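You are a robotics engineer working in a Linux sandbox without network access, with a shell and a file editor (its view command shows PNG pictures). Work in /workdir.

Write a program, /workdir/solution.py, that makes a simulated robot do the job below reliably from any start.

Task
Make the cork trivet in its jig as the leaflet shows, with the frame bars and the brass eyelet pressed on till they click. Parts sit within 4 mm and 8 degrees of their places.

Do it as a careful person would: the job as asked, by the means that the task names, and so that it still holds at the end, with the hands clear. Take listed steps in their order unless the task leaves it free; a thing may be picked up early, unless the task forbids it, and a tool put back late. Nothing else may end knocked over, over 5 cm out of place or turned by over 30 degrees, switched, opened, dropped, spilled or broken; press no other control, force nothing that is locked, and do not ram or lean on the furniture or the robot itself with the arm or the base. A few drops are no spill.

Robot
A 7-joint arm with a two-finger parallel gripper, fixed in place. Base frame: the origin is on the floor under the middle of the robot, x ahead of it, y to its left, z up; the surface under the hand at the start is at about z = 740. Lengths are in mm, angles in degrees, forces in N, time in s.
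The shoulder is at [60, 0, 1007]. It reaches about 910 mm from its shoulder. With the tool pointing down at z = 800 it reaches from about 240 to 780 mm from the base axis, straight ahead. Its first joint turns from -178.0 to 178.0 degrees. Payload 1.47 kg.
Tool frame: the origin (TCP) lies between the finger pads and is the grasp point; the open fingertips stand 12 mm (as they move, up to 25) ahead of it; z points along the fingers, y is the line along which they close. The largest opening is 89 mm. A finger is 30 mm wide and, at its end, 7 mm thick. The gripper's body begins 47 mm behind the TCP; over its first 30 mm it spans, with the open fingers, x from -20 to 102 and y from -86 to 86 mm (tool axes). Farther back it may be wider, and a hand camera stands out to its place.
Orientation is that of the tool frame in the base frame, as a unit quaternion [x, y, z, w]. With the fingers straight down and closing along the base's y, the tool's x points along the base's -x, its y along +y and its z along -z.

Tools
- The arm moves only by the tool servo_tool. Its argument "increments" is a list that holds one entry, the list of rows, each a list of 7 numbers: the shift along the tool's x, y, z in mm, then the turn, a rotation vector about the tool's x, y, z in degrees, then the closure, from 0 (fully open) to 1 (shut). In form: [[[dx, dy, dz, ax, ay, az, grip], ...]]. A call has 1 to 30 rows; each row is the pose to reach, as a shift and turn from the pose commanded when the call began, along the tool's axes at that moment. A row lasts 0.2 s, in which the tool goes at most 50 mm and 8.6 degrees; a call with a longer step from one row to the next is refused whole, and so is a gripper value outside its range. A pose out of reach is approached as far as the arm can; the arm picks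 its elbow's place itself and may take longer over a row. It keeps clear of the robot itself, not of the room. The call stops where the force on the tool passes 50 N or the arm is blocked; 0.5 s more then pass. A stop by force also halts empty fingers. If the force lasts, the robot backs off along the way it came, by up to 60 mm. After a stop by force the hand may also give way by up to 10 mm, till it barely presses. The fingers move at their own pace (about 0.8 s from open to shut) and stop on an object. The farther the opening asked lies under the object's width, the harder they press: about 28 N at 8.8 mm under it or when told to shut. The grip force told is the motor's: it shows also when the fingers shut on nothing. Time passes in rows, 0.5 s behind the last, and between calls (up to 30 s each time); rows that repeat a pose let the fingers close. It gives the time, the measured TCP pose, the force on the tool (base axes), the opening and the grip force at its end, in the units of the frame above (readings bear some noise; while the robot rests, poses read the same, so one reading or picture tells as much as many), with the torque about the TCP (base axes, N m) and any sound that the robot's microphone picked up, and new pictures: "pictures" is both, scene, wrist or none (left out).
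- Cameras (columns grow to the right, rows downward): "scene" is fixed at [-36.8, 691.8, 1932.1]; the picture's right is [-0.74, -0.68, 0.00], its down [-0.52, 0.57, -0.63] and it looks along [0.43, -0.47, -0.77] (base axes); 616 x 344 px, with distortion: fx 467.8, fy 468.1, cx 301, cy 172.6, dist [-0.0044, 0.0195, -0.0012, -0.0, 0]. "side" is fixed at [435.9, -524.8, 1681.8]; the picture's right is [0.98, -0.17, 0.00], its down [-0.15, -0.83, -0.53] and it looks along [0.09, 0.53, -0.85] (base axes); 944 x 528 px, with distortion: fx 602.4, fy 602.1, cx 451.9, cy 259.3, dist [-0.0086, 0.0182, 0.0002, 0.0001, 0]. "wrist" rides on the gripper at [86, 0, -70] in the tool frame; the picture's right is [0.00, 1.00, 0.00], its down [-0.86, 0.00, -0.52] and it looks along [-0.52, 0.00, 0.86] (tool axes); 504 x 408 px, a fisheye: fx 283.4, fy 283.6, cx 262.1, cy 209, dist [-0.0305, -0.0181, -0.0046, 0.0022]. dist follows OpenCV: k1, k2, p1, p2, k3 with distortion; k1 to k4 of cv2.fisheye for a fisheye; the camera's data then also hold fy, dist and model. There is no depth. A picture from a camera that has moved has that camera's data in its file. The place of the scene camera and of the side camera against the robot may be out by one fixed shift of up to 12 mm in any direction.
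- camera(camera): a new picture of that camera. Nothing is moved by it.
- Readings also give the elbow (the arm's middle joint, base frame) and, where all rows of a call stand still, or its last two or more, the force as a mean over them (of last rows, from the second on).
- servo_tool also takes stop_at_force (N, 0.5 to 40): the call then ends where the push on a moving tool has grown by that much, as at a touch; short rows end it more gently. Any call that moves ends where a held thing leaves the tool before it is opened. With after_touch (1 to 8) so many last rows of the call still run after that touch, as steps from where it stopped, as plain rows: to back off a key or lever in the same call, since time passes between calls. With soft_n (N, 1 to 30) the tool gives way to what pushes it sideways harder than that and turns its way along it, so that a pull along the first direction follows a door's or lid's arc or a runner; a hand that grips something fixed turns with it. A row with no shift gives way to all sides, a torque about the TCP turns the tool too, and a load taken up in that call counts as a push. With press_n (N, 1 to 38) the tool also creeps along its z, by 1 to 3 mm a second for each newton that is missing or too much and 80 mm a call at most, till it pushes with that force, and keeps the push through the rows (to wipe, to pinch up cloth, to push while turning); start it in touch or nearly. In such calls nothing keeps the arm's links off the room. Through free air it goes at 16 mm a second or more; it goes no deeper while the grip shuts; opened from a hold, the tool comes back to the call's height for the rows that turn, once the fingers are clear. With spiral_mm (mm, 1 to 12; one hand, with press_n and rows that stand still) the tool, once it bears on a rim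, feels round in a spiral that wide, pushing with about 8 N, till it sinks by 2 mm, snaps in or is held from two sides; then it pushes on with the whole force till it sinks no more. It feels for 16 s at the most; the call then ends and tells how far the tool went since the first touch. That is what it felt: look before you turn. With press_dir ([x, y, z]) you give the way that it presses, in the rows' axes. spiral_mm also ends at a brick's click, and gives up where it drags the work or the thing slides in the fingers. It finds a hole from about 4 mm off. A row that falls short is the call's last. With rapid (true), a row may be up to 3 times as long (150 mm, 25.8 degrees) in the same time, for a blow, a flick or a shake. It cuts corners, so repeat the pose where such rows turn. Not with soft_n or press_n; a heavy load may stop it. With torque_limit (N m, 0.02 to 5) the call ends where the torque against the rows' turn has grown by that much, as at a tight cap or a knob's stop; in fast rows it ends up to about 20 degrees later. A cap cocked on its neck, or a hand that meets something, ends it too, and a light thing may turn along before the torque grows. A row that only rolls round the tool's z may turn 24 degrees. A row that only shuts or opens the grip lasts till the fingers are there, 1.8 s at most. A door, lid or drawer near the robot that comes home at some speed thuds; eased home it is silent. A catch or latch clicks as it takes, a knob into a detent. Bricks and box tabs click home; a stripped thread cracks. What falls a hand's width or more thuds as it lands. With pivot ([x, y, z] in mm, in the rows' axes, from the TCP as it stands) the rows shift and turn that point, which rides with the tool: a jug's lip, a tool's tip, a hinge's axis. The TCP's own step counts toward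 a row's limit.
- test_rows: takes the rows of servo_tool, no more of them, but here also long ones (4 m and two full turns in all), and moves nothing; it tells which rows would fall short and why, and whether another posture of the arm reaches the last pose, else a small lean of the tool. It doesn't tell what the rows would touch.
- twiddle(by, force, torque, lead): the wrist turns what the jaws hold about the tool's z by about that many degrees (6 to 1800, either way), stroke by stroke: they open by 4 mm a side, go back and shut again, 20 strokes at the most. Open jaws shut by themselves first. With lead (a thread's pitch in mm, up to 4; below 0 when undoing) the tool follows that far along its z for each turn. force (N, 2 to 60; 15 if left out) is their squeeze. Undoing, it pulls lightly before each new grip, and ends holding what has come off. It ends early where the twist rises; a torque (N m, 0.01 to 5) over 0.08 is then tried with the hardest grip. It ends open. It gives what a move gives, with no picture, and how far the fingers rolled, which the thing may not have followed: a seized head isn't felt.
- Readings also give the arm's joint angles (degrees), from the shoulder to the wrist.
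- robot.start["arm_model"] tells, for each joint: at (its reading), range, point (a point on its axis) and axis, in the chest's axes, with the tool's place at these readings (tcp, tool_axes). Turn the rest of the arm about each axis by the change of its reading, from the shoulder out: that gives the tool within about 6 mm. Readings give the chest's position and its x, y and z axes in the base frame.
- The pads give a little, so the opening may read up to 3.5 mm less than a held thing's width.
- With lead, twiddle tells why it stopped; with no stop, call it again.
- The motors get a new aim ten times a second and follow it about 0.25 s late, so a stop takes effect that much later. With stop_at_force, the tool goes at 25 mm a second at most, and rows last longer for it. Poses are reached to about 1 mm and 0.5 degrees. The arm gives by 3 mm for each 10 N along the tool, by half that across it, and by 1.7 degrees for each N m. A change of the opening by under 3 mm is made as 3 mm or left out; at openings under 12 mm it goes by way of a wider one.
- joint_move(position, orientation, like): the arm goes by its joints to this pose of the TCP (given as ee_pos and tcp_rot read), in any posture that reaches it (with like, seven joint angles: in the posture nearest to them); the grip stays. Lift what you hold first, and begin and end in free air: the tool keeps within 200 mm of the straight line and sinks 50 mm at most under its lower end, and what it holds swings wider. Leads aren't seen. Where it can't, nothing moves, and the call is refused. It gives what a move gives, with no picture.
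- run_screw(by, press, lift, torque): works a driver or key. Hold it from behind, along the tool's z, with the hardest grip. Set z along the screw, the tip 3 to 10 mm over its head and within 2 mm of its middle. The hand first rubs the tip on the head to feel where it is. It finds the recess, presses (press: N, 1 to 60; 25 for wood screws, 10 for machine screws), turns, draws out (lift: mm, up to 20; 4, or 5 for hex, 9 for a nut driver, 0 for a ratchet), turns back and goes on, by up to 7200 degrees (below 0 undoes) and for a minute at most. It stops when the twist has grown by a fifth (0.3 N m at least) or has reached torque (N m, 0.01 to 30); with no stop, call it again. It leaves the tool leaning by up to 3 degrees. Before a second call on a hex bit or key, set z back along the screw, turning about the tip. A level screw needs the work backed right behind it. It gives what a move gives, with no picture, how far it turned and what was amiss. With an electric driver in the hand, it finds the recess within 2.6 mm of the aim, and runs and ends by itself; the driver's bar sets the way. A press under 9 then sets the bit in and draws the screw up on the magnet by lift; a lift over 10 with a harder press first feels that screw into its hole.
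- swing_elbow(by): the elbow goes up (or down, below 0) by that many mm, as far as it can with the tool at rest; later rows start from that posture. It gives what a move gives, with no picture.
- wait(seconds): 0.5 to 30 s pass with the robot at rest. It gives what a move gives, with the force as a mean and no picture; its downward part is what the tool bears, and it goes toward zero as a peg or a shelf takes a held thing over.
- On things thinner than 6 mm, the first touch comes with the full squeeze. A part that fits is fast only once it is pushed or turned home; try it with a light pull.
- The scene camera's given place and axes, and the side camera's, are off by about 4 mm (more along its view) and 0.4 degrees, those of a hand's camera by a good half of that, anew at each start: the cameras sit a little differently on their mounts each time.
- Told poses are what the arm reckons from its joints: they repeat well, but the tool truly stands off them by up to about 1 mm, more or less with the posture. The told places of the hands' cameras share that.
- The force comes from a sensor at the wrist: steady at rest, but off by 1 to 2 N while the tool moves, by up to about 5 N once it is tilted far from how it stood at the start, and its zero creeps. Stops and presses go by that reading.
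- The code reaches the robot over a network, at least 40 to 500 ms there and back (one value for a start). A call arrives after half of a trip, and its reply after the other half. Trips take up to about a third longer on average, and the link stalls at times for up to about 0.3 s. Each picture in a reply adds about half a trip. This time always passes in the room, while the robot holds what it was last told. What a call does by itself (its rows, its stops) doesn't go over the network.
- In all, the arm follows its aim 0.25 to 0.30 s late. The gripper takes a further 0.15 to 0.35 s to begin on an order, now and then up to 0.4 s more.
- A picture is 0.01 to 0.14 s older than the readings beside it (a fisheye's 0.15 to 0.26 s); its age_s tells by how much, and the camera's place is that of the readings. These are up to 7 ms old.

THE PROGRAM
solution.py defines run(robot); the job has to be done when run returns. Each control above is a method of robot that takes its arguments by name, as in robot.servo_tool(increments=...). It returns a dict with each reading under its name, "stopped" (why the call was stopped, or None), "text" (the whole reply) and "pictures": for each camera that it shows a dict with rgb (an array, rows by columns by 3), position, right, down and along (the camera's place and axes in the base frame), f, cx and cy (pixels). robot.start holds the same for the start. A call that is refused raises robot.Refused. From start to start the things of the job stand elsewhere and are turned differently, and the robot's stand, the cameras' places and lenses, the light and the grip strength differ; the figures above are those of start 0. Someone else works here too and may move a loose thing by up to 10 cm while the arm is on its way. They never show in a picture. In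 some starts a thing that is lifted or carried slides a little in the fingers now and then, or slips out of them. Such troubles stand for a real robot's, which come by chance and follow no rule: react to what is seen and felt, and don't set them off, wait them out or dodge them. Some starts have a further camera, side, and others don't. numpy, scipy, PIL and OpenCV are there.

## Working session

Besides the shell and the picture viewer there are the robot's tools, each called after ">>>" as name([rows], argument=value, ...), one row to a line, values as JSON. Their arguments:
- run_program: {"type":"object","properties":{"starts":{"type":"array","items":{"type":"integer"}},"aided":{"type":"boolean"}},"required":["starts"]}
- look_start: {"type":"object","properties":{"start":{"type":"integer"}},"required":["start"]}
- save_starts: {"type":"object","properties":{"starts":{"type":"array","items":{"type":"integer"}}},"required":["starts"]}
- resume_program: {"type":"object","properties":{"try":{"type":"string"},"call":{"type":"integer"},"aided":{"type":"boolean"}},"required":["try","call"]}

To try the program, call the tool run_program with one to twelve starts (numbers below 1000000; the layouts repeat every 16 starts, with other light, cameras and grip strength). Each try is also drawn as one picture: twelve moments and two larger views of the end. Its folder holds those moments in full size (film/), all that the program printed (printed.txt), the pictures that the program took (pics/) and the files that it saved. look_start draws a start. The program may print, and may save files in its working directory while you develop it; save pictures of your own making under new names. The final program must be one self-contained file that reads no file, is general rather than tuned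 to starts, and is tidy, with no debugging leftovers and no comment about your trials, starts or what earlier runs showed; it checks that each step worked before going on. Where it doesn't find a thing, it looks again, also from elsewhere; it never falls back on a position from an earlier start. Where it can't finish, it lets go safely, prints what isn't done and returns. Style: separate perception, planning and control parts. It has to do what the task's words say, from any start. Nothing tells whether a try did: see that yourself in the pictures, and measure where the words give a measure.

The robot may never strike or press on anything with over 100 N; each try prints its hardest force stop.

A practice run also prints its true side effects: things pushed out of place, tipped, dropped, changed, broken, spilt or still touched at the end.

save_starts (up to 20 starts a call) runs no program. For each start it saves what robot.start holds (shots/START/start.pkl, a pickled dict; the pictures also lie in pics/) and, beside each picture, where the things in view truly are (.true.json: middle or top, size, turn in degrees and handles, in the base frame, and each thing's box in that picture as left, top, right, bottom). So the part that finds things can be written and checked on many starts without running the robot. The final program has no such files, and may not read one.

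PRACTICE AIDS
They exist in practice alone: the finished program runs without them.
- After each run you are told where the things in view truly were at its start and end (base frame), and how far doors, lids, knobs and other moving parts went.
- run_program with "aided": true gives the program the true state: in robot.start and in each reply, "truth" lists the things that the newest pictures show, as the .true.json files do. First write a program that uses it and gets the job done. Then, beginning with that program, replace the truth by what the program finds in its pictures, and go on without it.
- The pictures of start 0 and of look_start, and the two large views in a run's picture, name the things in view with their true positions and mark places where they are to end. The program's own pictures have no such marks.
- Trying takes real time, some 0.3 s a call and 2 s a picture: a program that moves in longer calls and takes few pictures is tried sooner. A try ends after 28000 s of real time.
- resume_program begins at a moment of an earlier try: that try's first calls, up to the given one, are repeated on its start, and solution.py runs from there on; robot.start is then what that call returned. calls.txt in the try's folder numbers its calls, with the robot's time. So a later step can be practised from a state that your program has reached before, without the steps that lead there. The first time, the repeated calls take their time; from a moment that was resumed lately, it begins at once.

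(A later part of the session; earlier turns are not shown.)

View /workdir/side2.png

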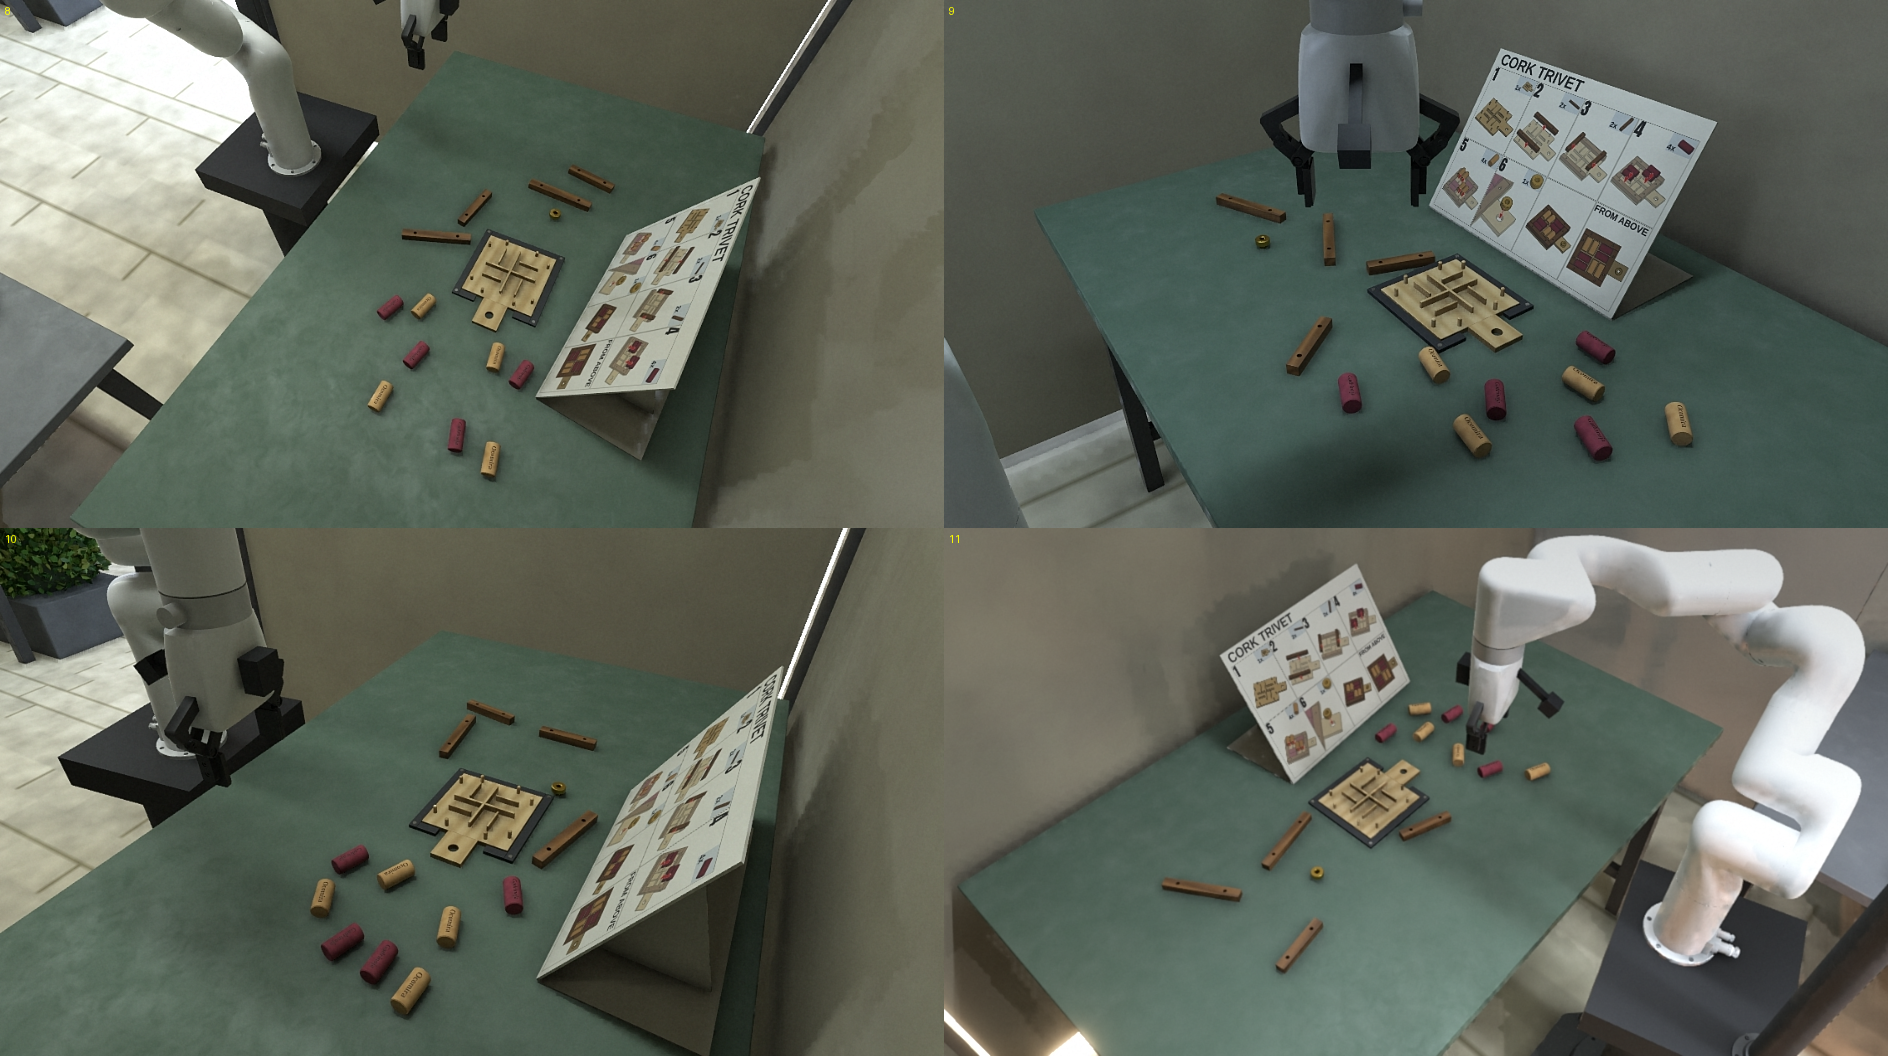

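```bash
cd /workdir; python3 - <<'E'
import pickle, json, glob, numpy as np
for s in range(16):
    st=pickle.load(open(f'shots/{s}/start.pkl','rb'))
    am=st['arm_model']
    seen={}
    for f in glob.glob(f'shots/{s}/pics/*.true.json'):
        for t in json.load(open(f))['things']:
            seen[(t['name'],tuple(t['centre']))]=t
    sh=np.array(st['chest position'])+np.array(st['chest axes']).T@np.array(am['point'][0])
    d=sorted([(int(np.hypot(t['centre'][0]-sh[0],t['centre'][1]-sh[1])),t['name'][:5]) for t in seen.values() if 'leaf' not in t['name']])
    print(s, st['chest position'], st['chest axes'][0], am['point'][0], st['joint angles'], d[0], d[-4:])
E
```

```text
0 [0.0, -0.2, 1007.0] [1.0, 0.0, 0.0] [60.0, 0.0, 0.0] [-34.3, -9.4, -5.1, 109.3, -0.7, 80.1, 140.8] (355, 'long ') [(674, 'brass'), (709, 'red s'), (733, 'plain'), (783, 'short')]
1 [0.1, -0.1, 1007.1] [1.0, -0.0003, 0.0] [60.0, 0.0, 0.0] [95.9, -39.5, -63.1, 123.1, -35.2, 79.6, -133.4] (364, 'long ') [(708, 'short'), (751, 'red s'), (759, 'red s'), (811, 'plain')]
2 [-0.1, 0.1, 1007.1] [1.0, -0.0004, 0.0] [60.0, 0.0, 0.0] [93.2, -42.6, -62.9, 122.0, -37.4, 82.6, -136.3] (411, 'short') [(704, 'red s'), (707, 'short'), (726, 'red s'), (770, 'plain')]
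3 [0.1, 0.1, 1006.9] [1.0, 0.0004, 0.0] [60.0, 0.0, 0.0] [82.4, 63.1, -117.8, 120.2, 52.7, 97.5, 132.7] (373, 'long ') [(688, 'short'), (731, 'short'), (749, 'red s'), (828, 'plain')]
4 [0.1, 0.1, 1006.8] [1.0, 0.0, 0.0] [60.0, 0.0, 0.0] [-56.8, 0.0, -1.4, 115.0, 0.0, 65.0, 121.8] (431, 'red s') [(671, 'plain'), (728, 'long '), (758, 'red s'), (851, 'plain')]
5 [-0.0, -0.0, 1007.0] [1.0, 0.0003, 0.0] [60.0, 0.0, 0.0] [-124.6, -54.5, 77.0, 109.4, 52.6, 88.8, 122.1] (393, 'short') [(674, 'plain'), (713, 'red s'), (764, 'plain'), (767, 'long ')]
6 [-0.1, 0.0, 1007.0] [1.0, -0.0002, 0.0] [60.0, 0.0, 0.0] [65.1, -3.1, 0.4, 116.9, 0.4, 66.0, -114.6] (475, 'red s') [(723, 'long '), (742, 'red s'), (745, 'short'), (800, 'plain')]
7 [-0.1, -0.0, 1006.9] [1.0, 0.0, 0.0] [60.0, 0.0, 0.0] [71.7, -36.2, -35.9, 122.3, -20.2, 88.4, -138.0] (400, 'long ') [(698, 'red s'), (715, 'short'), (721, 'plain'), (824, 'long ')]
8 [-0.1, 0.1, 1007.0] [1.0, 0.0002, 0.0] [60.0, 0.0, 0.0] [66.4, -36.6, -35.2, 128.7, -20.5, 83.0, -140.4] (421, 'long ') [(702, 'short'), (744, 'red s'), (762, 'red s'), (821, 'plain')]
9 [-0.0, 0.0, 1007.0] [1.0, 0.0, 0.0] [60.0, 0.0, 0.0] [-50.5, -17.0, -1.4, 118.3, -0.4, 78.7, 128.2] (416, 'red s') [(715, 'plain'), (719, 'long '), (721, 'red s'), (794, 'long ')]
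10 [0.1, 0.0, 1007.1] [1.0, -0.0004, 0.0] [60.0, 0.0, 0.0] [-63.2, 2.4, 27.8, 111.5, -1.3, 66.3, 145.1] (481, 'red s') [(700, 'red s'), (705, 'plain'), (714, 'short'), (723, 'long ')]
11 [0.0, 0.0, 1007.0] [1.0, 0.0004, 0.0] [60.0, 0.0, 0.0] [80.6, -43.3, -57.5, 116.7, -35.4, 90.1, -148.3] (433, 'plain') [(721, 'red s'), (731, 'long '), (732, 'plain'), (850, 'long ')]
12 [-0.1, -0.0, 1007.1] [1.0, 0.0003, 0.0] [60.0, 0.0, 0.0] [47.0, -9.7, -15.8, 118.3, -2.8, 71.1, -147.6] (367, 'red s') [(693, 'plain'), (738, 'red s'), (752, 'long '), (783, 'long ')]
13 [0.2, 0.0, 1007.2] [1.0, 0.0004, 0.0] [60.0, 0.0, 0.0] [-37.2, -13.2, 10.4, 124.8, 2.5, 68.2, 151.9] (466, 'long ') [(713, 'red s'), (779, 'red s'), (838, 'short'), (862, 'plain')]
14 [0.1, -0.1, 1007.0] [1.0, 0.0, 0.0] [60.0, 0.0, 0.0] [88.4, -36.0, -67.8, 120.1, -33.9, 77.7, -146.6] (410, 'red s') [(696, 'red s'), (736, 'plain'), (744, 'short'), (759, 'red s')]
15 [0.1, 0.1, 1007.1] [1.0, 0.0005, 0.0] [60.0, 0.0, 0.0] [-105.2, -42.5, 62.4, 119.2, 37.0, 85.1, 125.7] (452, 'red s') [(714, 'long '), (729, 'red s'), (748, 'long '), (755, 'plain')]
```

>>> look_start(start=13)

```text
time_s: 0.0
ee_pos: [427.5, -178.0, 1002.3]
tcp_rot: [-0.001, 1.0, 0.0, 0.0]
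force: [0.0, 0.0, 0.0]
torque: [0.0, 0.0, 0.0]
finger_gap: 89.0
grip_force: 0.1
joint angles: [-37.2, -13.2, 10.4, 124.8, 2.5, 68.2, 151.9]
elbow: [52.1, 18.1, 1303.9]
chest position: [0.2, 0.0, 1007.2]
chest axes: [[1.0, 0.0004, 0.0], [-0.0004, 1.0, 0.0], [0.0, 0.0, 1.0]]
pictures: runs/002_start13/pics/000_scene.png, runs/002_start13/pics/000_wrist.png, runs/002_start13/pics/000_side.png
```

View /workdir/runs/002_start13/pics/000_side.png

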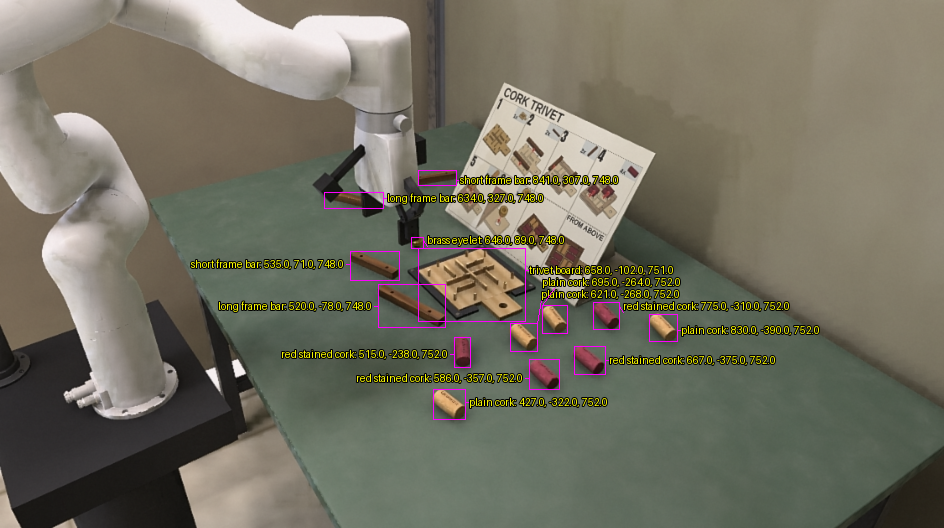

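```bash
mkdir -p /workdir/dev; cd /workdir; cat > dev/base.py <<'E'
import numpy as np, pickle, os
from scipy.spatial.transform import Rotation as Rot
def down(yaw, tilt=0.0, az=0.0):
    R0 = np.diag([-1.0, 1.0, -1.0])
    R = Rot.from_euler('z', yaw, degrees=True).as_matrix() @ R0
    a = np.radians(az)
    return Rot.from_rotvec(np.radians(tilt)*np.array([np.sin(a), -np.cos(a), 0])).as_matrix() @ R
class Arm:
    def __init__(s, robot):
        s.r=robot; s.last=robot.start; s.grip=0.0; s.log=[]
        s.p,s.R=s.meas()
    def meas(s):
        return np.array(s.last['ee_pos'],float), Rot.from_quat(s.last['tcp_rot']).as_matrix()
    def go(s,p,R=None,grip=None,step=30,astep=7,hold=1,tag='',**kw):
        R=s.R if R is None else R
        if grip is not None: s.grip=grip
        p=np.array(p,float)
        while True:
            d=s.R.T@(p-s.p); rv=Rot.from_matrix(s.R.T@R).as_rotvec(degrees=True)
            n=max(1,int(np.ceil(max(np.linalg.norm(d)/step,np.linalg.norm(rv)/astep))))
            m=min(n,30-hold)
            rows=[[*(d*k/n),*(rv*k/n),s.grip] for k in range(1,m+1)]
            k2=dict(kw)
            if m==n: rows+= [rows[-1]]*hold
            else: k2.pop('pictures',None)
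            s.last=s.r.servo_tool(increments=[[[float(x) for x in r] for r in rows]],**k2)
            s.p=s.p+s.R@(d*m/n); s.R=s.R@Rot.from_rotvec(rv*m/n,degrees=True).as_matrix()
            if s.last['stopped']:
                s.p,s.R=s.meas(); break
            if m==n: break
        mp,mR=s.meas()
        print(tag,'t',s.last['time_s'],'err',np.round(mp-p,1),np.round(Rot.from_matrix(mR@R.T).as_rotvec(degrees=True),2),'F',s.last['force'],'gap',s.last['finger_gap'],s.last['stopped'],s.last.get('sound'),s.last['joint angles'])
        s.log.append((tag,s.last))
        return s.last
    def save(s,name='log.pkl'):
        pickle.dump(s.log,open(name,'wb'))
E
cat dev/base.py > solution.py; cat >> solution.py <<'E'
def run(robot):
    a=Arm(robot)
    print(os.getcwd(), os.listdir('.'))
    T=robot.start['truth']
    print(type(T), T if not isinstance(T,list) else T[:1])
    print([m for m in dir(robot) if not m.startswith('_')])
    b=np.array([636,-30,0.])
    a.go([560,-30,950],down(0),pictures='wrist',tag='leaf',hold=3)
    print(a.last['text'])
    a.go([640,-30,960],down(0,25,0),pictures='wrist',tag='leaf2',hold=3)
    a.go([660,-30,860],down(0),pictures='wrist',tag='b0',hold=3)
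    a.go([660,-30,800],down(0),pictures='wrist',tag='b1',hold=3)
    a.go([630,-30,800],down(0),pictures='wrist',tag='b2',hold=3)
    a.go([600,-30,790],down(0),pictures='wrist',tag='b3',hold=3)
    a.go([636,-60,800],down(-88),pictures='wrist',tag='b4',hold=3)
    a.go([636,-130,790],down(-88),pictures='wrist',tag='b5',hold=3)
    a.go([636,-30,850],down(0),tag='mid')
    a.go([636,0,800],down(88),pictures='wrist',tag='b6',hold=3)
    a.go([636,-100,790],down(88),pictures='wrist',tag='b7',hold=3)
    a.go([596,130,790],down(83),pictures='wrist',tag='bar',hold=3)
    a.go([470,225,775],down(0),pictures='wrist',tag='eye',hold=3)
    a.go([430,225,775],down(0),pictures='wrist',tag='eye2',hold=3)
    a.go([430,225,850],down(0),tag='up')
    a.go([500,-180,850],down(0),tag='up')
    a.go([500,-180,790],down(0),pictures='wrist',tag='cork',hold=3)
    print(a.last['truth'])
    a.save()
E
```

```text
(no output)
```

>>> run_program(starts=[2], aided=true)

```text
start 2: the program ran to its end; ended at 44 s after 17 calls; force stops 0; side effects: none; picture: runs/003_start2/film.png
truly, at the start (base frame, mm): red stained cork middle [517.0, -214.0, 752.0], turned -83.0 degrees; red stained cork middle [621.0, -316.0, 752.0], turned -108.0 degrees; red stained cork middle [688.0, -319.0, 752.0], turned -83.0 degrees; red stained cork middle [748.0, -234.0, 752.0], turned -75.0 degrees; plain cork middle [563.0, -382.0, 752.0], turned -83.0 degrees; plain cork middle [486.0, -142.0, 752.0], turned -80.0 degrees; plain cork middle [621.0, -236.0, 752.0], turned -83.0 degrees; plain cork middle [757.0, -327.0, 752.0], turned -92.0 degrees; long frame bar middle [596.0, 108.0, 748.0], turned -7.0 degrees; short frame bar middle [728.0, 232.0, 748.0], turned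 73.0 degrees; long frame bar middle [462.0, 377.0, 748.0], turned 25.0 degrees; short frame bar middle [471.0, -1.0, 748.0], turned -34.0 degrees; brass eyelet middle [453.0, 225.0, 748.0], turned 80.0 degrees; trivet board middle [636.0, -46.0, 751.0], turned -88.0 degrees
truly, at the end (base frame, mm): red stained cork middle [517.0, -214.0, 752.0], turned -83.0 degrees; red stained cork middle [621.0, -316.0, 752.0], turned -108.0 degrees; red stained cork middle [688.0, -319.0, 752.0], turned -83.0 degrees; red stained cork middle [748.0, -234.0, 752.0], turned -75.0 degrees; plain cork middle [563.0, -382.0, 752.0], turned -83.0 degrees; plain cork middle [486.0, -142.0, 752.0], turned -80.0 degrees; plain cork middle [621.0, -236.0, 752.0], turned -83.0 degrees; plain cork middle [757.0, -327.0, 752.0], turned -92.0 degrees; long frame bar middle [596.0, 108.0, 748.0], turned -7.0 degrees; short frame bar middle [728.0, 232.0, 748.0], turned 73.0 degrees; long frame bar middle [462.0, 377.0, 748.0], turned 25.0 degrees; short frame bar middle [471.0, -1.0, 748.0], turned -34.0 degrees; brass eyelet middle [453.0, 225.0, 748.0], turned 80.0 degrees; trivet board middle [636.0, -46.0, 751.0], turned -88.0 degrees
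 -85.6, -89.7, 52.2, -86.8, 92.6, -78.8]
up t 37.8 err [268.6  53.4 -26.6] [  0.24  -0.24 -54.62] F [-0.4, -0.2, -0.2] gap 88.9 None None [175.2, -82.5, -92.5, 51.3, -82.7, 92.5, -78.9]
up t 41.6 err [-90.9 165.7 -28.5] [  0.24  -0.24 -54.62] F [0.2, 0.3, -0.2] gap 88.9 None None [85.4, -85.1, -79.5, 145.4, -78.8, 91.6, -73.9]
cork t 43.5 err [-90.1 165.4 -28.7] [  0.24  -0.24 -54.62] F [-0.1, 0.0, -0.1] gap 88.9 None None [85.5, -86.5, -90.4, 146.4, -88.6, 86.6, -73.6]
[{'name': 'red stained cork', 'centre': [517.0, -214.0, 752.0], 'size': [49.0, 24.0, 24.0], 'yaw': -83.0, 'tilt': 10, 'foot_top_z': [738.0, 766.0]}, {'name': 'red stained cork', 'centre': [621.0, -316.0, 752.0], 'size': [49.0, 24.0, 24.0], 'yaw': -108.0, 'tilt': 10, 'foot_top_z': [738.0, 766.0]}, {'name': 'red stained cork', 'centre': [688.0, -319.0, 752.0], 'size': [49.0, 24.0, 24.0], 'yaw': -83.0, 'tilt': 10, 'foot_top_z': [738.0, 766.0]}, {'name': 'red stained cork', 'centre': [748.0, -234.0, 752.0], 'size': [49.0, 24.0, 24.0], 'yaw': -75.0, 'tilt': 10, 'foot_top_z': [738.0, 766.0]}, {'name': 'plain cork', 'centre': [563.0, -382.0, 752.0], 'size': [49.0, 24.0, 24.0], 'yaw': -83.0, 'tilt': 10, 'foot_top_z': [738.0, 766.0]}, {'name': 'plain cork', 'centre': [486.0, -142.0, 752.0], 'size': [49.0, 24.0, 24.0], 'yaw': -80.0, 'tilt': 10, 'foot_top_z': [738.0, 766.0]}, {'name': 'plain cork', 'centre': [621.0, -236.0, 752.0], 'size': [49.0, 24.0, 24.0], 'yaw': -83.0, 'tilt': 10, 'foot_top_z': [738.0, 766.0]}, {'name': 'plain cork', 'centre': [757.0, -327.0, 752.0], 'size': [49.0, 24.0, 24.0], 'yaw': -92.0, 'tilt': 10, 'foot_top_z': [738.0, 766.0]}, {'name': 'long frame bar', 'centre': [596.0, 108.0, 748.0], 'size': [146.0, 18.0, 16.0], 'yaw': -7.0, 'tilt': 0, 'foot_top_z': [740.0, 756.0]}, {'name': 'short frame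 bar', 'centre': [728.0, 232.0, 748.0], 'size': [18.0, 109.0, 16.0], 'yaw': 73.0, 'tilt': 0, 'foot_top_z': [740.0, 756.0]}, {'name': 'long frame bar', 'centre': [462.0, 377.0, 748.0], 'size': [146.0, 18.0, 16.0], 'yaw': 25.0, 'tilt': 0, 'foot_top_z': [740.0, 756.0]}, {'name': 'short frame bar', 'centre': [471.0, -1.0, 748.0], 'size': [18.0, 109.0, 16.0], 'yaw': -34.0, 'tilt': 0, 'foot_top_z': [740.0, 756.0]}, {'name': 'brass eyelet', 'centre': [453.0, 225.0, 748.0], 'size': [24.0, 23.0, 17.0], 'yaw': 80.0, 'tilt': 0, 'foot_top_z': [740.0, 757.0]}, {'name': 'trivet board', 'centre': [636.0, -46.0, 751.0], 'size': [203.0, 146.0, 23.0], 'yaw': -88.0, 'tilt': 0, 'foot_top_z': [740.0, 763.0]}]
```

```bash
cd /workdir; ls runs/003_start2 runs/003_start2/pics; cut -c1-260 runs/003_start2/printed.txt; head -5 runs/003_start2/calls.txt | cut -c1-300
```

```text
runs/003_start2:
calls.txt
film
film.png
log.pkl
pics
printed.txt
solution.py

runs/003_start2/pics:
000_scene.json
000_scene.png
000_side.json
000_side.png
000_wrist.json
000_wrist.png
001_wrist.json
001_wrist.png
002_wrist.json
002_wrist.png
003_wrist.json
003_wrist.png
005_wrist.json
005_wrist.png
006_wrist.json
006_wrist.png
007_wrist.json
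007_wrist.png
009_wrist.json
009_wrist.png
010_wrist.json
010_wrist.png
013_wrist.json
013_wrist.png
015_wrist.json
015_wrist.png
016_wrist.json
016_wrist.png
018_wrist.json
018_wrist.png
019_wrist.json
019_wrist.png
024_wrist.json
024_wrist.png
/workdir/runs/003_start2 ['.link', 'solution.py', 'printed.txt', 'pics']
<class 'list'> [{'name': 'red stained cork', 'centre': [517.0, -214.0, 752.0], 'size': [49.0, 24.0, 24.0], 'yaw': -83.0, 'tilt': 10, 'foot_top_z': [738.0, 766.0]}]
['Refused', 'start']
leaf t 2.5 err [-0.6  0.3 -0.1] [ 0.    0.   -0.11] F [-0.3, -0.2, -0.1] gap 88.9 None None [104.7, -44.3, -88.8, 108.6, -45.7, 77.5, -151.2]
time_s: 2.5
ee_pos: [559.4, -29.7, 949.9]
tcp_rot: [0.001, 1.0, 0.0, 0.0]
force: [-0.3, -0.2, -0.1]
mean force: [0.05, -0.43, -0.26]
torque: [0.03, -0.05, 0.0]
finger_gap: 88.9
grip_force: 0.0
joint angles: [104.7, -44.3, -88.8, 108.6, -45.7, 77.5, -151.2]
elbow: [163.0, -184.1, 1216.9]
joints allow a turn about the tool's z of: [350.0, -30.0]
chest position: [-0.1, 0.1, 1007.1]
chest axes: [[1.0, 0.0, 0.0], [0.0, 1.0, 0.0], [0.0, 0.0, 1.0]]
leaf2 t 4.7 err [-0.1  0.1  0.2] [ 0.16  0.04 -0.2 ] F [0.3, 0.5, 0.3] gap 88.9 None None [101.9, -46.0, -90.4, 114.6, -64.2, 51.9, -142.7]
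b0 t 6.9 err [-0.3 -0.3  0. ] [0.11 0.   0.23] F [0.2, 0.0, 0.0] gap 88.9 None None [129.0, -57.2, -108.6, 88.7, -55.3, 75.1, -152.7]
b1 t 8.7 err [-0.3  0.4  0.1] [0.11 0.   0.23] F [0.0, 0.0, 0.1] gap 88.9 None None [129.9, -61.8, -112.5, 90.7, -59.9, 69.9, -150.7]
b2 t 10.3 err [-0.1  0.4  0.3] [0.11 0.   0.23] F [-0.5, 0.3, 0.0] gap 88.9 None None [124.4, -59.2, -110.5, 99.1, -60.3, 67.7, -148.4]
b3 t 12.1 err [ 0.3  0.2 -0.1] [0.11 0.   0.23] F [-0.4, 0.1, -0.1] gap 88.9 None None [119.5, -57.8, -109.5, 106.8, -61.6, 64.8, -146.1]
b4 t 16.1 err [ 0.2 -0.5  0.6] [ 0.08 -0.08 -0.06] F [-0.5, -0.1, 0.0] gap 88.9 None None [128.2, -50.7, -121.8, 97.9, -48.9, 60.5, -68.8]
b5 t 18.2 err [0.2 0.  0. ] [ 0.08 -0.08 -0.06] F [-0.4, 0.2, 0.2] gap 88.9 None None [124.1, -52.6, -124.0, 94.9, -49.2, 60.3, -76.1]
mid t 21.8 err [0.2 0.  0.6] [ 0.11 -0.23  0.11] F [-0.3, -0.5, -0.1] gap 88.9 None None [123.9, -56.3, -106.5, 96.1, -56.5, 72.7, -150.3]
b6 t 23.9 err [  0.4 -18.7  30.8] [  0.     0.   -54.03] F [-0.3, 0.4, 0.3] gap 88.9 None None [123.0, -86.6, -82.7, 95.0, -86.0, 96.9, -175.5]
b7 t 26.9 err [-80.2  24.1  31.8] [ -0.08   0.09 -54.39] F [-0.4, -0.1, 0.0] gap 88.9 None None [105.2, -94.5, -78.4, 113.5, -89.5, 102.6, -175.3]
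bar t 30.7 err [122.3 -40.5  30.6] [ -0.09  -0.08 -54.04] F [-0.1, 0.0, 0.0] gap 88.9 None None [150.3, -88.2, -82.4, 66.8, -91.4, 97.7, -171.9]
eye t 34.7 err [250.9  21.7  30.5] [  0.36  -0.24 -54.26] F [-0.3, 0.1, -0.2] gap 88.9 None None [174.9, -85.7, -89.7, 46.6, -87.2, 92.8, -84.2]
eye2 t 36.5 err [268.5  54.4  30.2] [  0.36  -0.24 -54.1 ] F [-0.2, -0.2, 0.0] gap 88.9 None None [174.8, -85.6, -89.7, 52.2, -86.8, 92.6, -78.8]
up t 37.8 err [268.6  53.4 -26.6] [  0.24  -0.24 -54.62] F [-0.4, -0.2, -0.2] gap 88.9 None None [175.2, -82.5, -92.5, 51.3, -82.7, 92.5, -78.9]
up t 41.6 err [-90.9 165.7 -28.5] [  0.24  -0.24 -54.62] F [0.2, 0.3, -0.2] gap 88.9 None None [85.4, -85.1, -79.5, 145.4, -78.8, 91.6, -73.9]
cork t 43.5 err [-90.1 165.4 -28.7] [  0.24  -0.24 -54.62] F [-0.1, 0.0, -0.1] gap 88.9 None None [85.5, -86.5, -90.4, 146.4, -88.6, 86.6, -73.6]
[{'name': 'red stained cork', 'centre': [517.0, -214.0, 752.0], 'size': [49.0, 24.0, 24.0], 'yaw': -83.0, 'tilt': 10, 'foot_top_z': [738.0, 766.0]}, {'name': 'red stained cork', 'centre': [621.0, -316.0, 752.0], 'size': [49.0, 24.0, 24.0], 'yaw': -108.0, 'tilt
1 2.5 s servo_tool
2 4.7 s servo_tool
3 6.9 s servo_tool
4 8.7 s servo_tool
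5 10.3 s servo_tool
```

```bash
cd /workdir; cat > dev/mont.py <<'E'
import sys
from PIL import Image, ImageDraw
def mont(files,out,cols=2,scale=2.0):
    ims=[Image.open(f).convert('RGB') for f in files]
    ims=[i.resize((int(i.width*scale),int(i.height*scale)),Image.LANCZOS) for i in ims]
    w=max(i.width for i in ims);h=max(i.height for i in ims)
    W=Image.new('RGB',(w*cols,h*((len(ims)+cols-1)//cols)))
    for k,(i,f) in enumerate(zip(ims,files)):
        ImageDraw.Draw(i).text((4,4),f.split('/')[-1],fill='yellow'); W.paste(i,((k%cols)*w,(k//cols)*h))
    W.save(out)
if __name__=='__main__':
    mont(sys.argv[4:],sys.argv[1],int(sys.argv[2]),float(sys.argv[3]))
E
p=runs/003_start2/pics; python3 dev/mont.py v.png 2 1.8 $p/002_wrist.png $p/005_wrist.png $p/007_wrist.png $p/010_wrist.png; ls $p/*wrist.png | wc -l
```

```text
15
```

View /workdir/v.png

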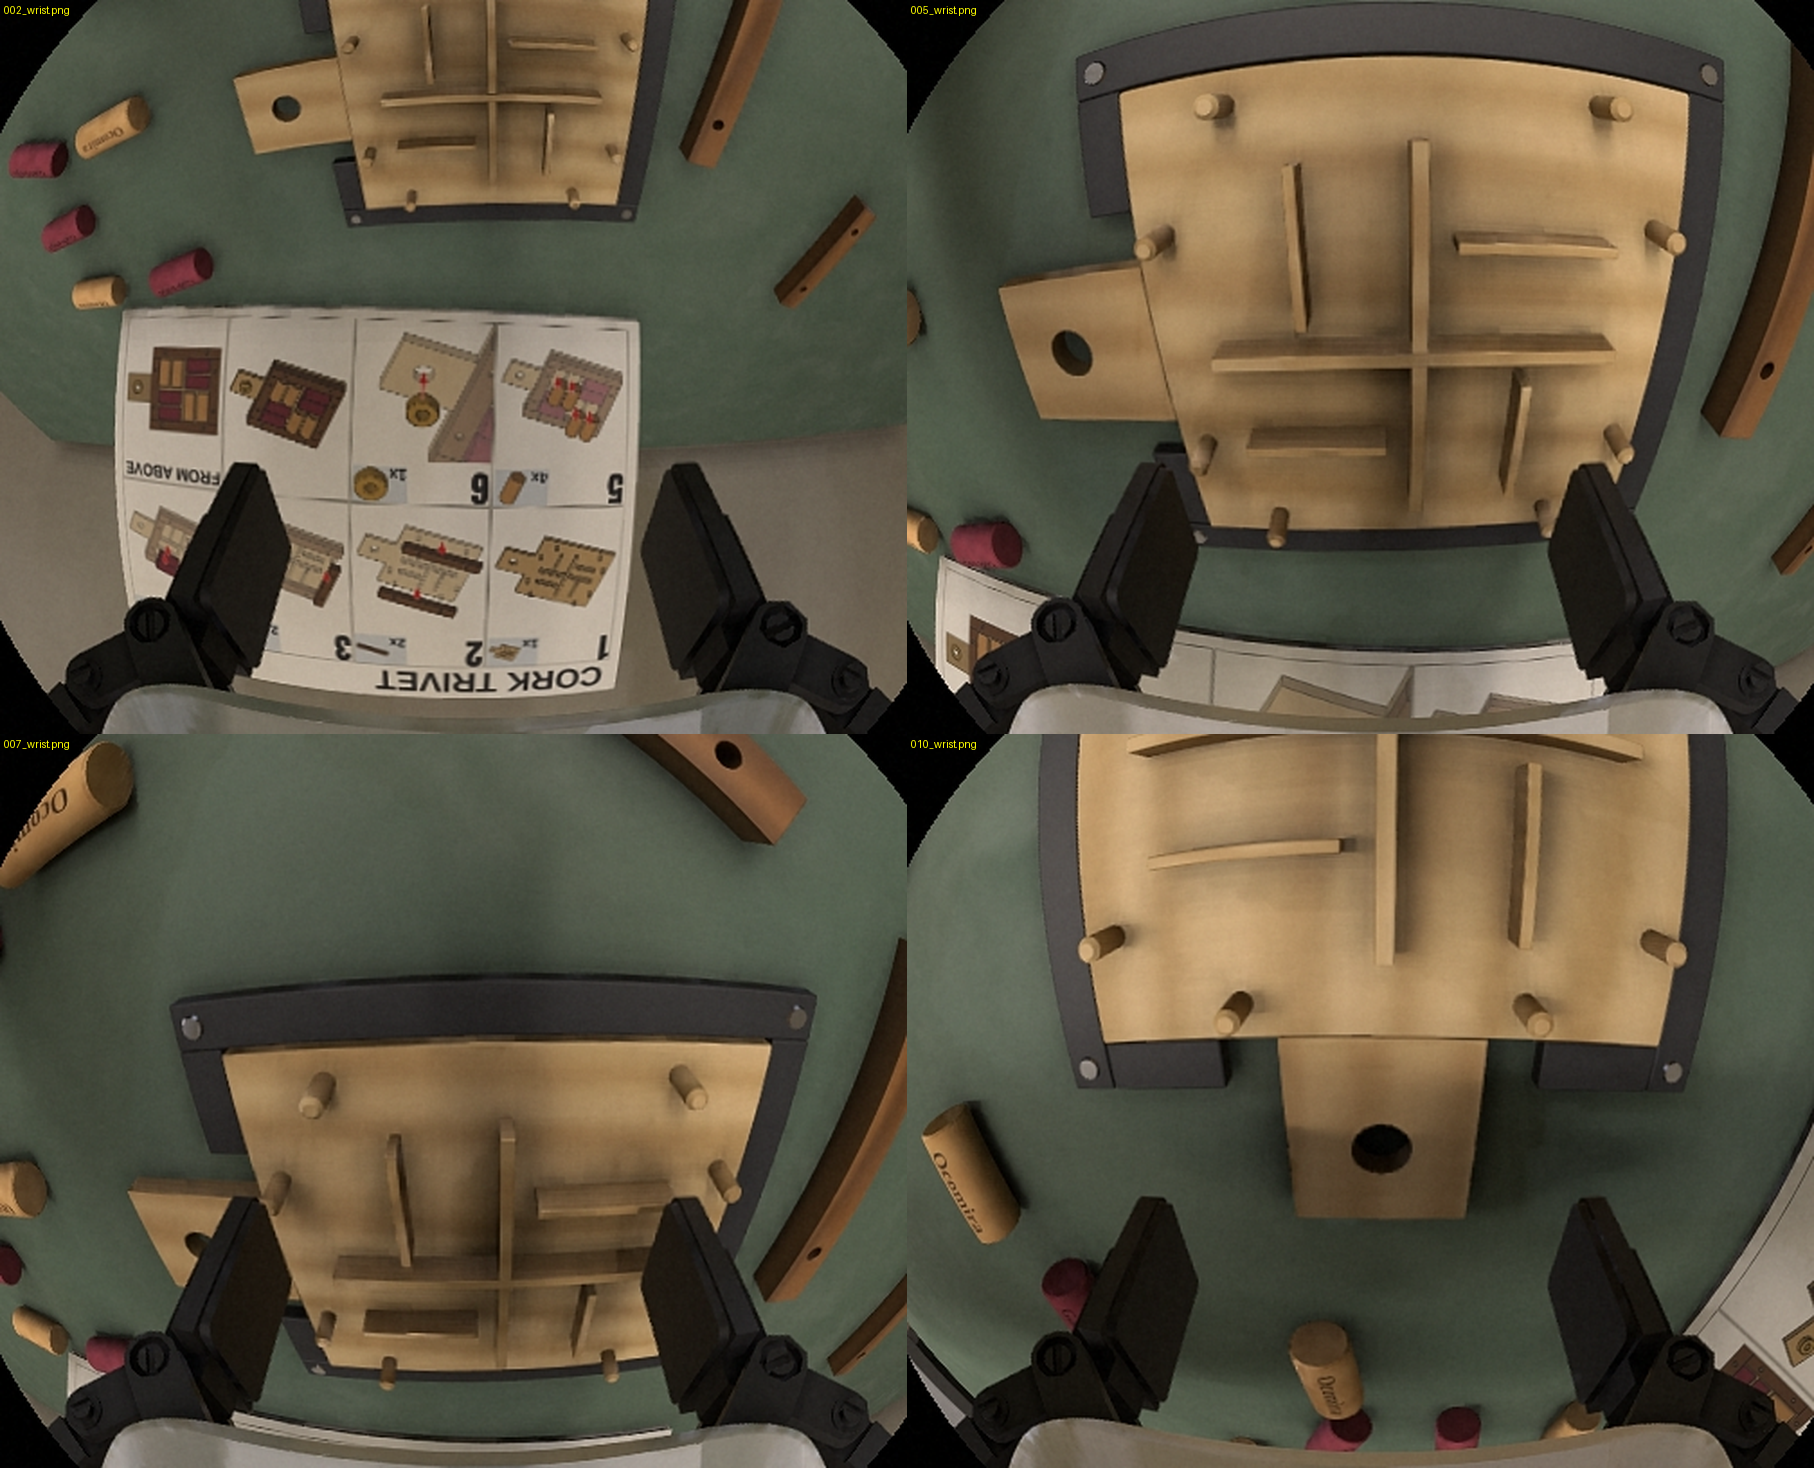

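```bash
cd /workdir; cat > dev/cam.py <<'E'
import numpy as np, cv2, json, pickle
from PIL import Image
def load(png):
    d=json.load(open(png[:-4]+'.json')); d['rgb']=np.array(Image.open(png).convert('RGB')); return d
class Cam:
    def __init__(s,d):
        s.p=np.array(d['position'],float); s.R=np.array([d['right'],d['down'],d['along']],float).T
        s.fx=d['f']; s.fy=d.get('fy',d['f']); s.cx=d['cx']; s.cy=d['cy']; s.k=np.array(d.get('dist',[0]*5),float); s.fish=d.get('model')=='fisheye'; s.rgb=d['rgb']
    def proj(s,P):
        q=(np.asarray(P,float)-s.p)@s.R
        x,y,z=q[...,0],q[...,1],q[...,2]
        if s.fish:
            r=np.hypot(x,y)+1e-9; t=np.arctan2(r,z); t2=t*t
            g=t*(1+t2*(s.k[0]+t2*(s.k[1]+t2*(s.k[2]+t2*s.k[3]))))/r
            g=np.where(t>1.2,1e4,g)
            return np.stack([s.fx*x*g+s.cx,s.fy*y*g+s.cy],-1)
        x=x/z;y=y/z;r2=x*x+y*y;k=s.k
        g=1+r2*(k[0]+r2*(k[1]+r2*k[4]))
        return np.stack([s.fx*(x*g+2*k[2]*x*y+k[3]*(r2+2*x*x))+s.cx,s.fy*(y*g+k[2]*(r2+2*y*y)+2*k[3]*x*y)+s.cy],-1)
    def ortho(s,c,yaw,w,h,res,z):
        a=np.radians(yaw); ex=np.array([np.cos(a),np.sin(a),0]); ey=np.array([-np.sin(a),np.cos(a),0])
        u=(np.arange(int(w/res))+.5)*res-w/2; v=h/2-(np.arange(int(h/res))+.5)*res
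        P=np.array([c[0],c[1],z])+u[None,:,None]*ex+v[:,None,None]*ey
        m=s.proj(P).astype(np.float32)
        return cv2.remap(s.rgb,m[...,0],m[...,1],cv2.INTER_CUBIC)
def grid(im,w,h,res,step=10):
    im=im.copy()
    for x in np.arange(-(w//2//step)*step,w/2,step):
        c=int((x+w/2)/res); cv2.line(im,(c,0),(c,6),(255,255,0),1); cv2.putText(im,str(int(x)),(c-8,18),0,.35,(255,255,0))
        for y in np.arange(-(h//2//step)*step,h/2,step):
            r=int((h/2-y)/res); cv2.circle(im,(c,r),1,(0,255,255),-1)
    for y in np.arange(-(h//2//step)*step,h/2,step):
        r=int((h/2-y)/res); cv2.putText(im,str(int(y)),(2,r+4),0,.35,(255,255,0))
    return im
E
python3 - <<'E'
import sys; sys.path.insert(0,'dev')
from cam import *
p='runs/003_start2/pics/'
a=np.radians(-88); c=np.array([636,-46])-28.5*np.array([np.cos(a),np.sin(a)])
ims=[]
for f,z in (('003',748),('005',748)):
    C=Cam(load(p+f+'_wrist.png')); print(C.p)
    ims.append(grid(C.ortho(c,-88,280,190,.2,z),280,190,.2))
Image.fromarray(np.vstack(ims)).save('v.png')
E
```

```text
[574.  -28.2 931.2]
[574.2 -27.9 871.7]
```

View /workdir/v.png

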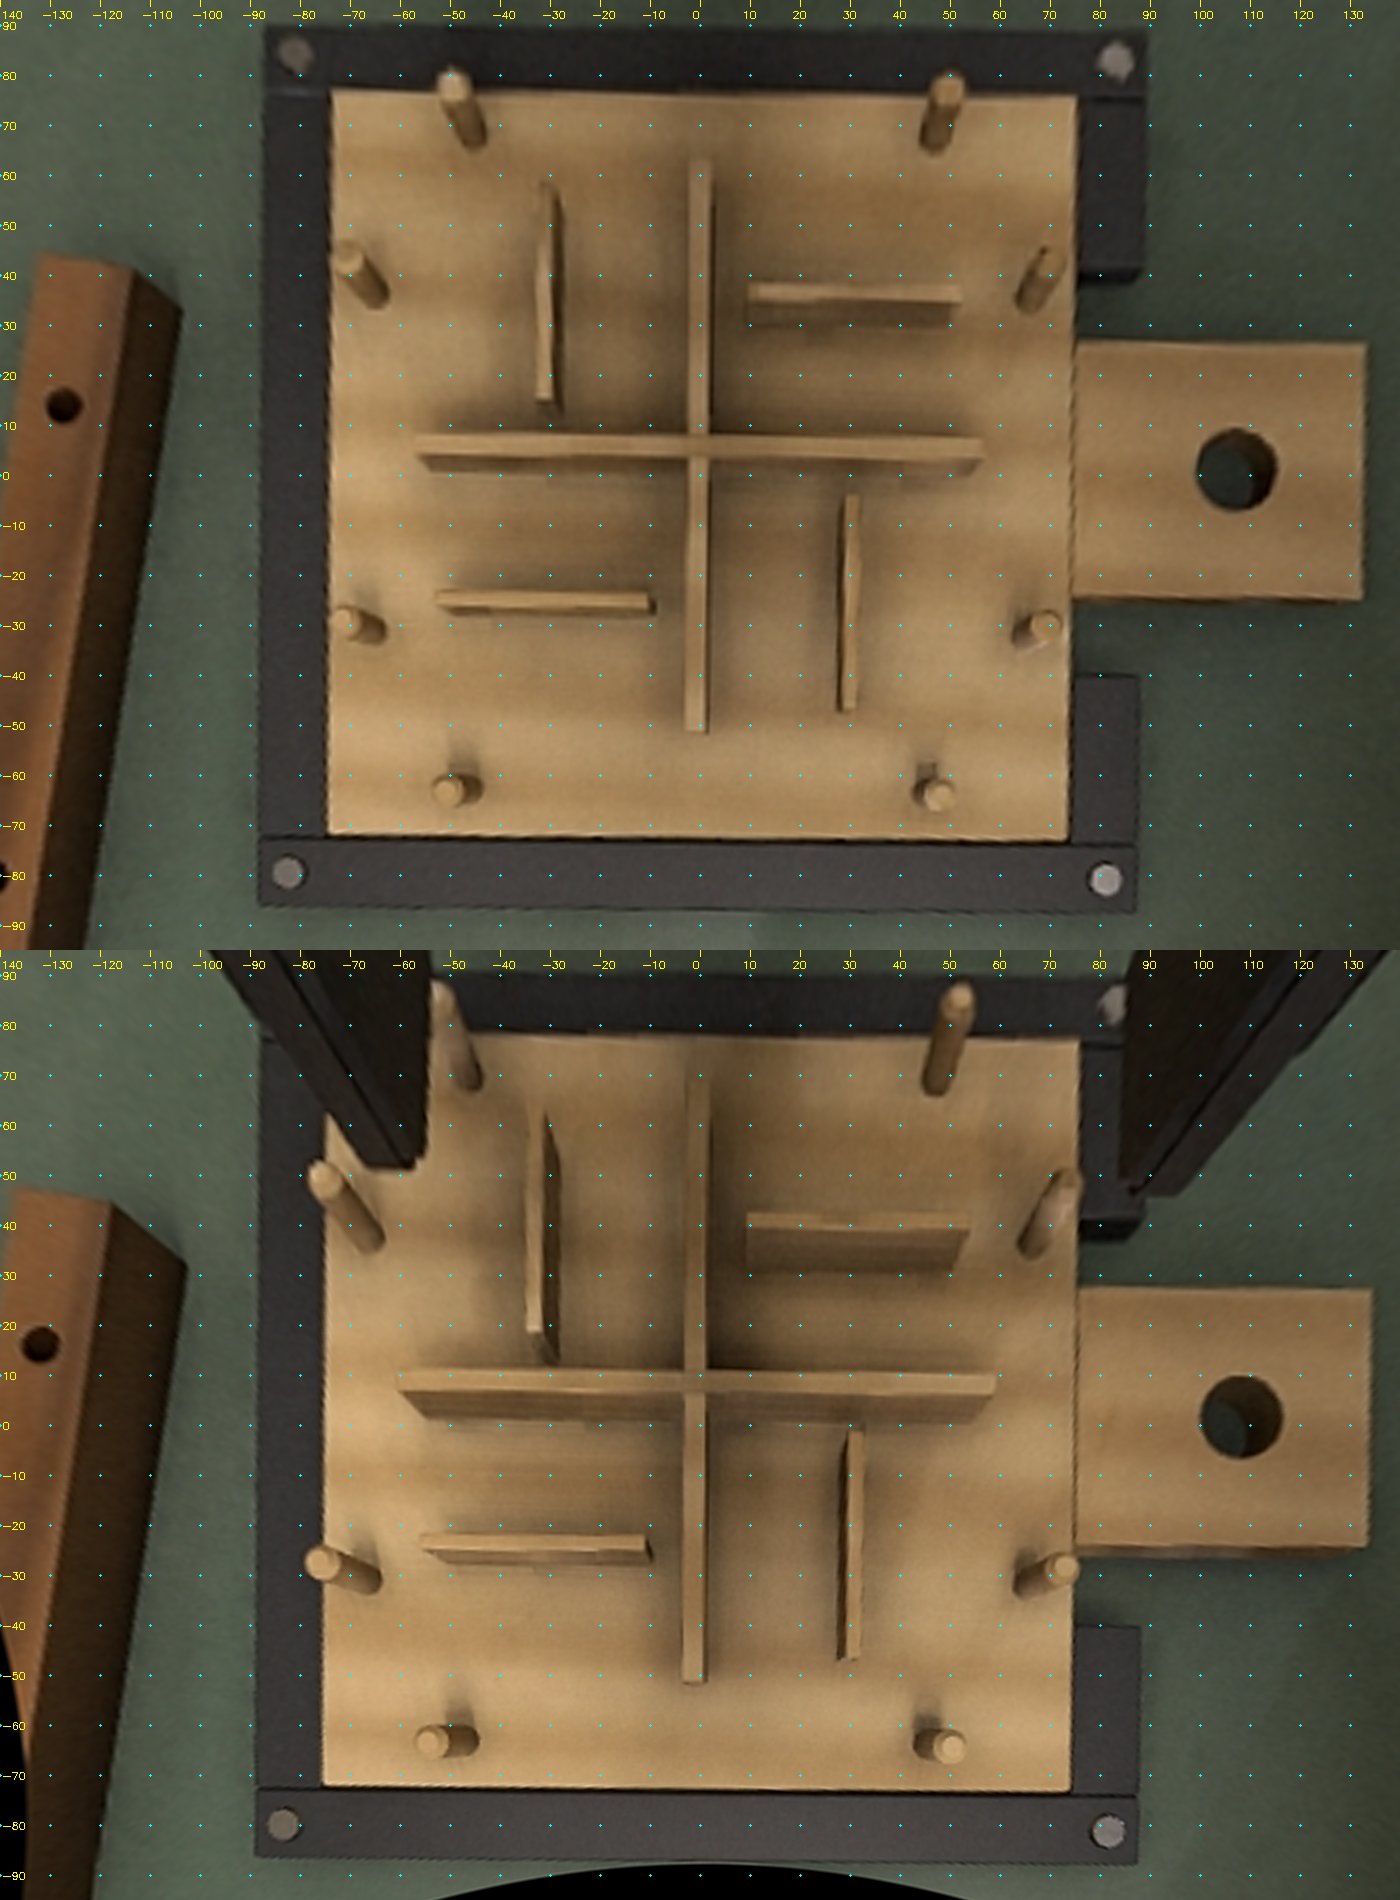

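```bash
cd /workdir; cat > dev/kin.py <<'E'
def rotm(v):
    return Rot.from_rotvec(v).as_matrix()
class Kin:
    def __init__(s, start):
        m=start['arm_model']; C=np.array(start['chest axes'],float).T; o=np.array(start['chest position'],float)
        s.at=np.array(m['at'],float); s.lim=np.array(m['range'],float)
        s.pt=np.array(m['point'],float)@C.T+o; s.ax=np.array(m['axis'],float)@C.T; s.ax/=np.linalg.norm(s.ax,axis=1)[:,None]
        s.tcp=C@np.array(m['tcp'],float)+o; s.R0=Rot.from_matrix(C@np.array(m['tool_axes'],float).T).as_matrix()
        s.sh=s.pt[0]
    def fk(s,q):
        Rs=Rot.from_rotvec(s.ax*np.radians(np.asarray(q)-s.at)[:,None]).as_matrix()
        R=np.eye(3); t=np.zeros(3); P=[];A=[]
        for i in range(7):
            P.append(R@s.pt[i]+t); A.append(R@s.ax[i])
            t=t+R@(s.pt[i]-Rs[i]@s.pt[i]); R=R@Rs[i]
        return R@s.tcp+t, R@s.R0, np.array(P), np.array(A)
    def ik(s,p,R,q0=None):
        if q0 is None:
            az=np.degrees(np.arctan2(p[1]-s.sh[1],p[0]-s.sh[0]))
            q=np.array([az,30,0,100,0,50,0.])
            _,R1,_,A=s.fk(q)
            q[7-1]=np.degrees(np.arctan2(np.cross(R1[:,1],R[:,1])@A[6],R1[:,1]@R[:,1]))
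        else: q=np.array(q0,float)
        free=[0,1,3,4,5,6]
        for it in range(60):
            p1,R1,P,A=s.fk(q)
            e=np.r_[p-p1,300*Rot.from_matrix(R@R1.T).as_rotvec()]
            if np.linalg.norm(e)<0.1: return q
            J=np.vstack([np.cross(A,p1-P).T,300*A.T])[:,free]
            d=np.degrees(np.linalg.solve(J.T@J+25*np.eye(6),J.T@e))
            q[free]+=d*min(1,15/np.abs(d).max())
            q[3]=min(q[3],165)
        return None
E
cat dev/base.py dev/kin.py > dev/t.py; cat >> dev/t.py <<'E'
st=pickle.load(open('shots/2/start.pkl','rb')); K=Kin(st)
for tag,r in pickle.load(open('runs/003_start2/log.pkl','rb'))[::3]:
    print(np.round(K.fk(r['joint angles'])[0]-r['ee_pos'],1))
for yaw in (0,20,90,180,-90): print(yaw,np.round(K.ik(np.array([640,0,770.]),down(yaw)),1))
for z in (755,800,850,900):
  out=[]
  for tilt in (0,10,20,30,40,45,50,55,60):
    best=None;q=None
    for x in range(700,960,4):
        q=K.ik(np.array([x,0,z*1.]),down(180,tilt,0),q)
        if q is None: break
        best=(x-60,int(q[3]))
    out.append((tilt,best))
  print(z,out)
E
python3 dev/t.py
```

```text
[0.4 0.1 0.5]
[-0.2 -0.5 -0.2]
[-0.1  0.6  0.1]
[-0.1 -0.3  0.6]
[ 0.  -0.5  0.4]
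[ 0.2 -0.5  0.3]
0 [  0.   35.7   0.  101.3   0.   43.  180. ]
20 [  0.   35.7   0.  101.3   0.   43.  160. ]
90 [ -0.   35.7   0.  101.3   0.   43.   90. ]
180 [ -0.   35.7   0.  101.2   0.   43.   -0. ]
-90 [  0.   35.7   0.  101.2   0.   43.  -90. ]
755 [(0, (724, 28)), (10, (764, 32)), (20, (800, 33)), (30, (832, 30)), (40, (852, 35)), (45, (860, 34)), (50, (868, 28)), (55, (868, 33)), (60, (868, 33))]
800 [(0, (720, 34)), (10, (764, 32)), (20, (804, 27)), (30, (836, 29)), (40, (860, 32)), (45, (868, 34)), (50, (876, 31)), (55, (880, 31)), (60, (880, 33))]
850 [(0, (716, 32)), (10, (760, 32)), (20, (800, 33)), (30, (836, 31)), (40, (864, 30)), (45, (876, 23)), (50, (884, 25)), (55, (888, 31)), (60, (892, 28))]
900 [(0, (708, 30)), (10, (752, 33)), (20, (796, 29)), (30, (832, 32)), (40, (864, 28)), (45, (876, 28)), (50, (884, 33)), (55, (892, 31)), (60, (896, 33))]
```

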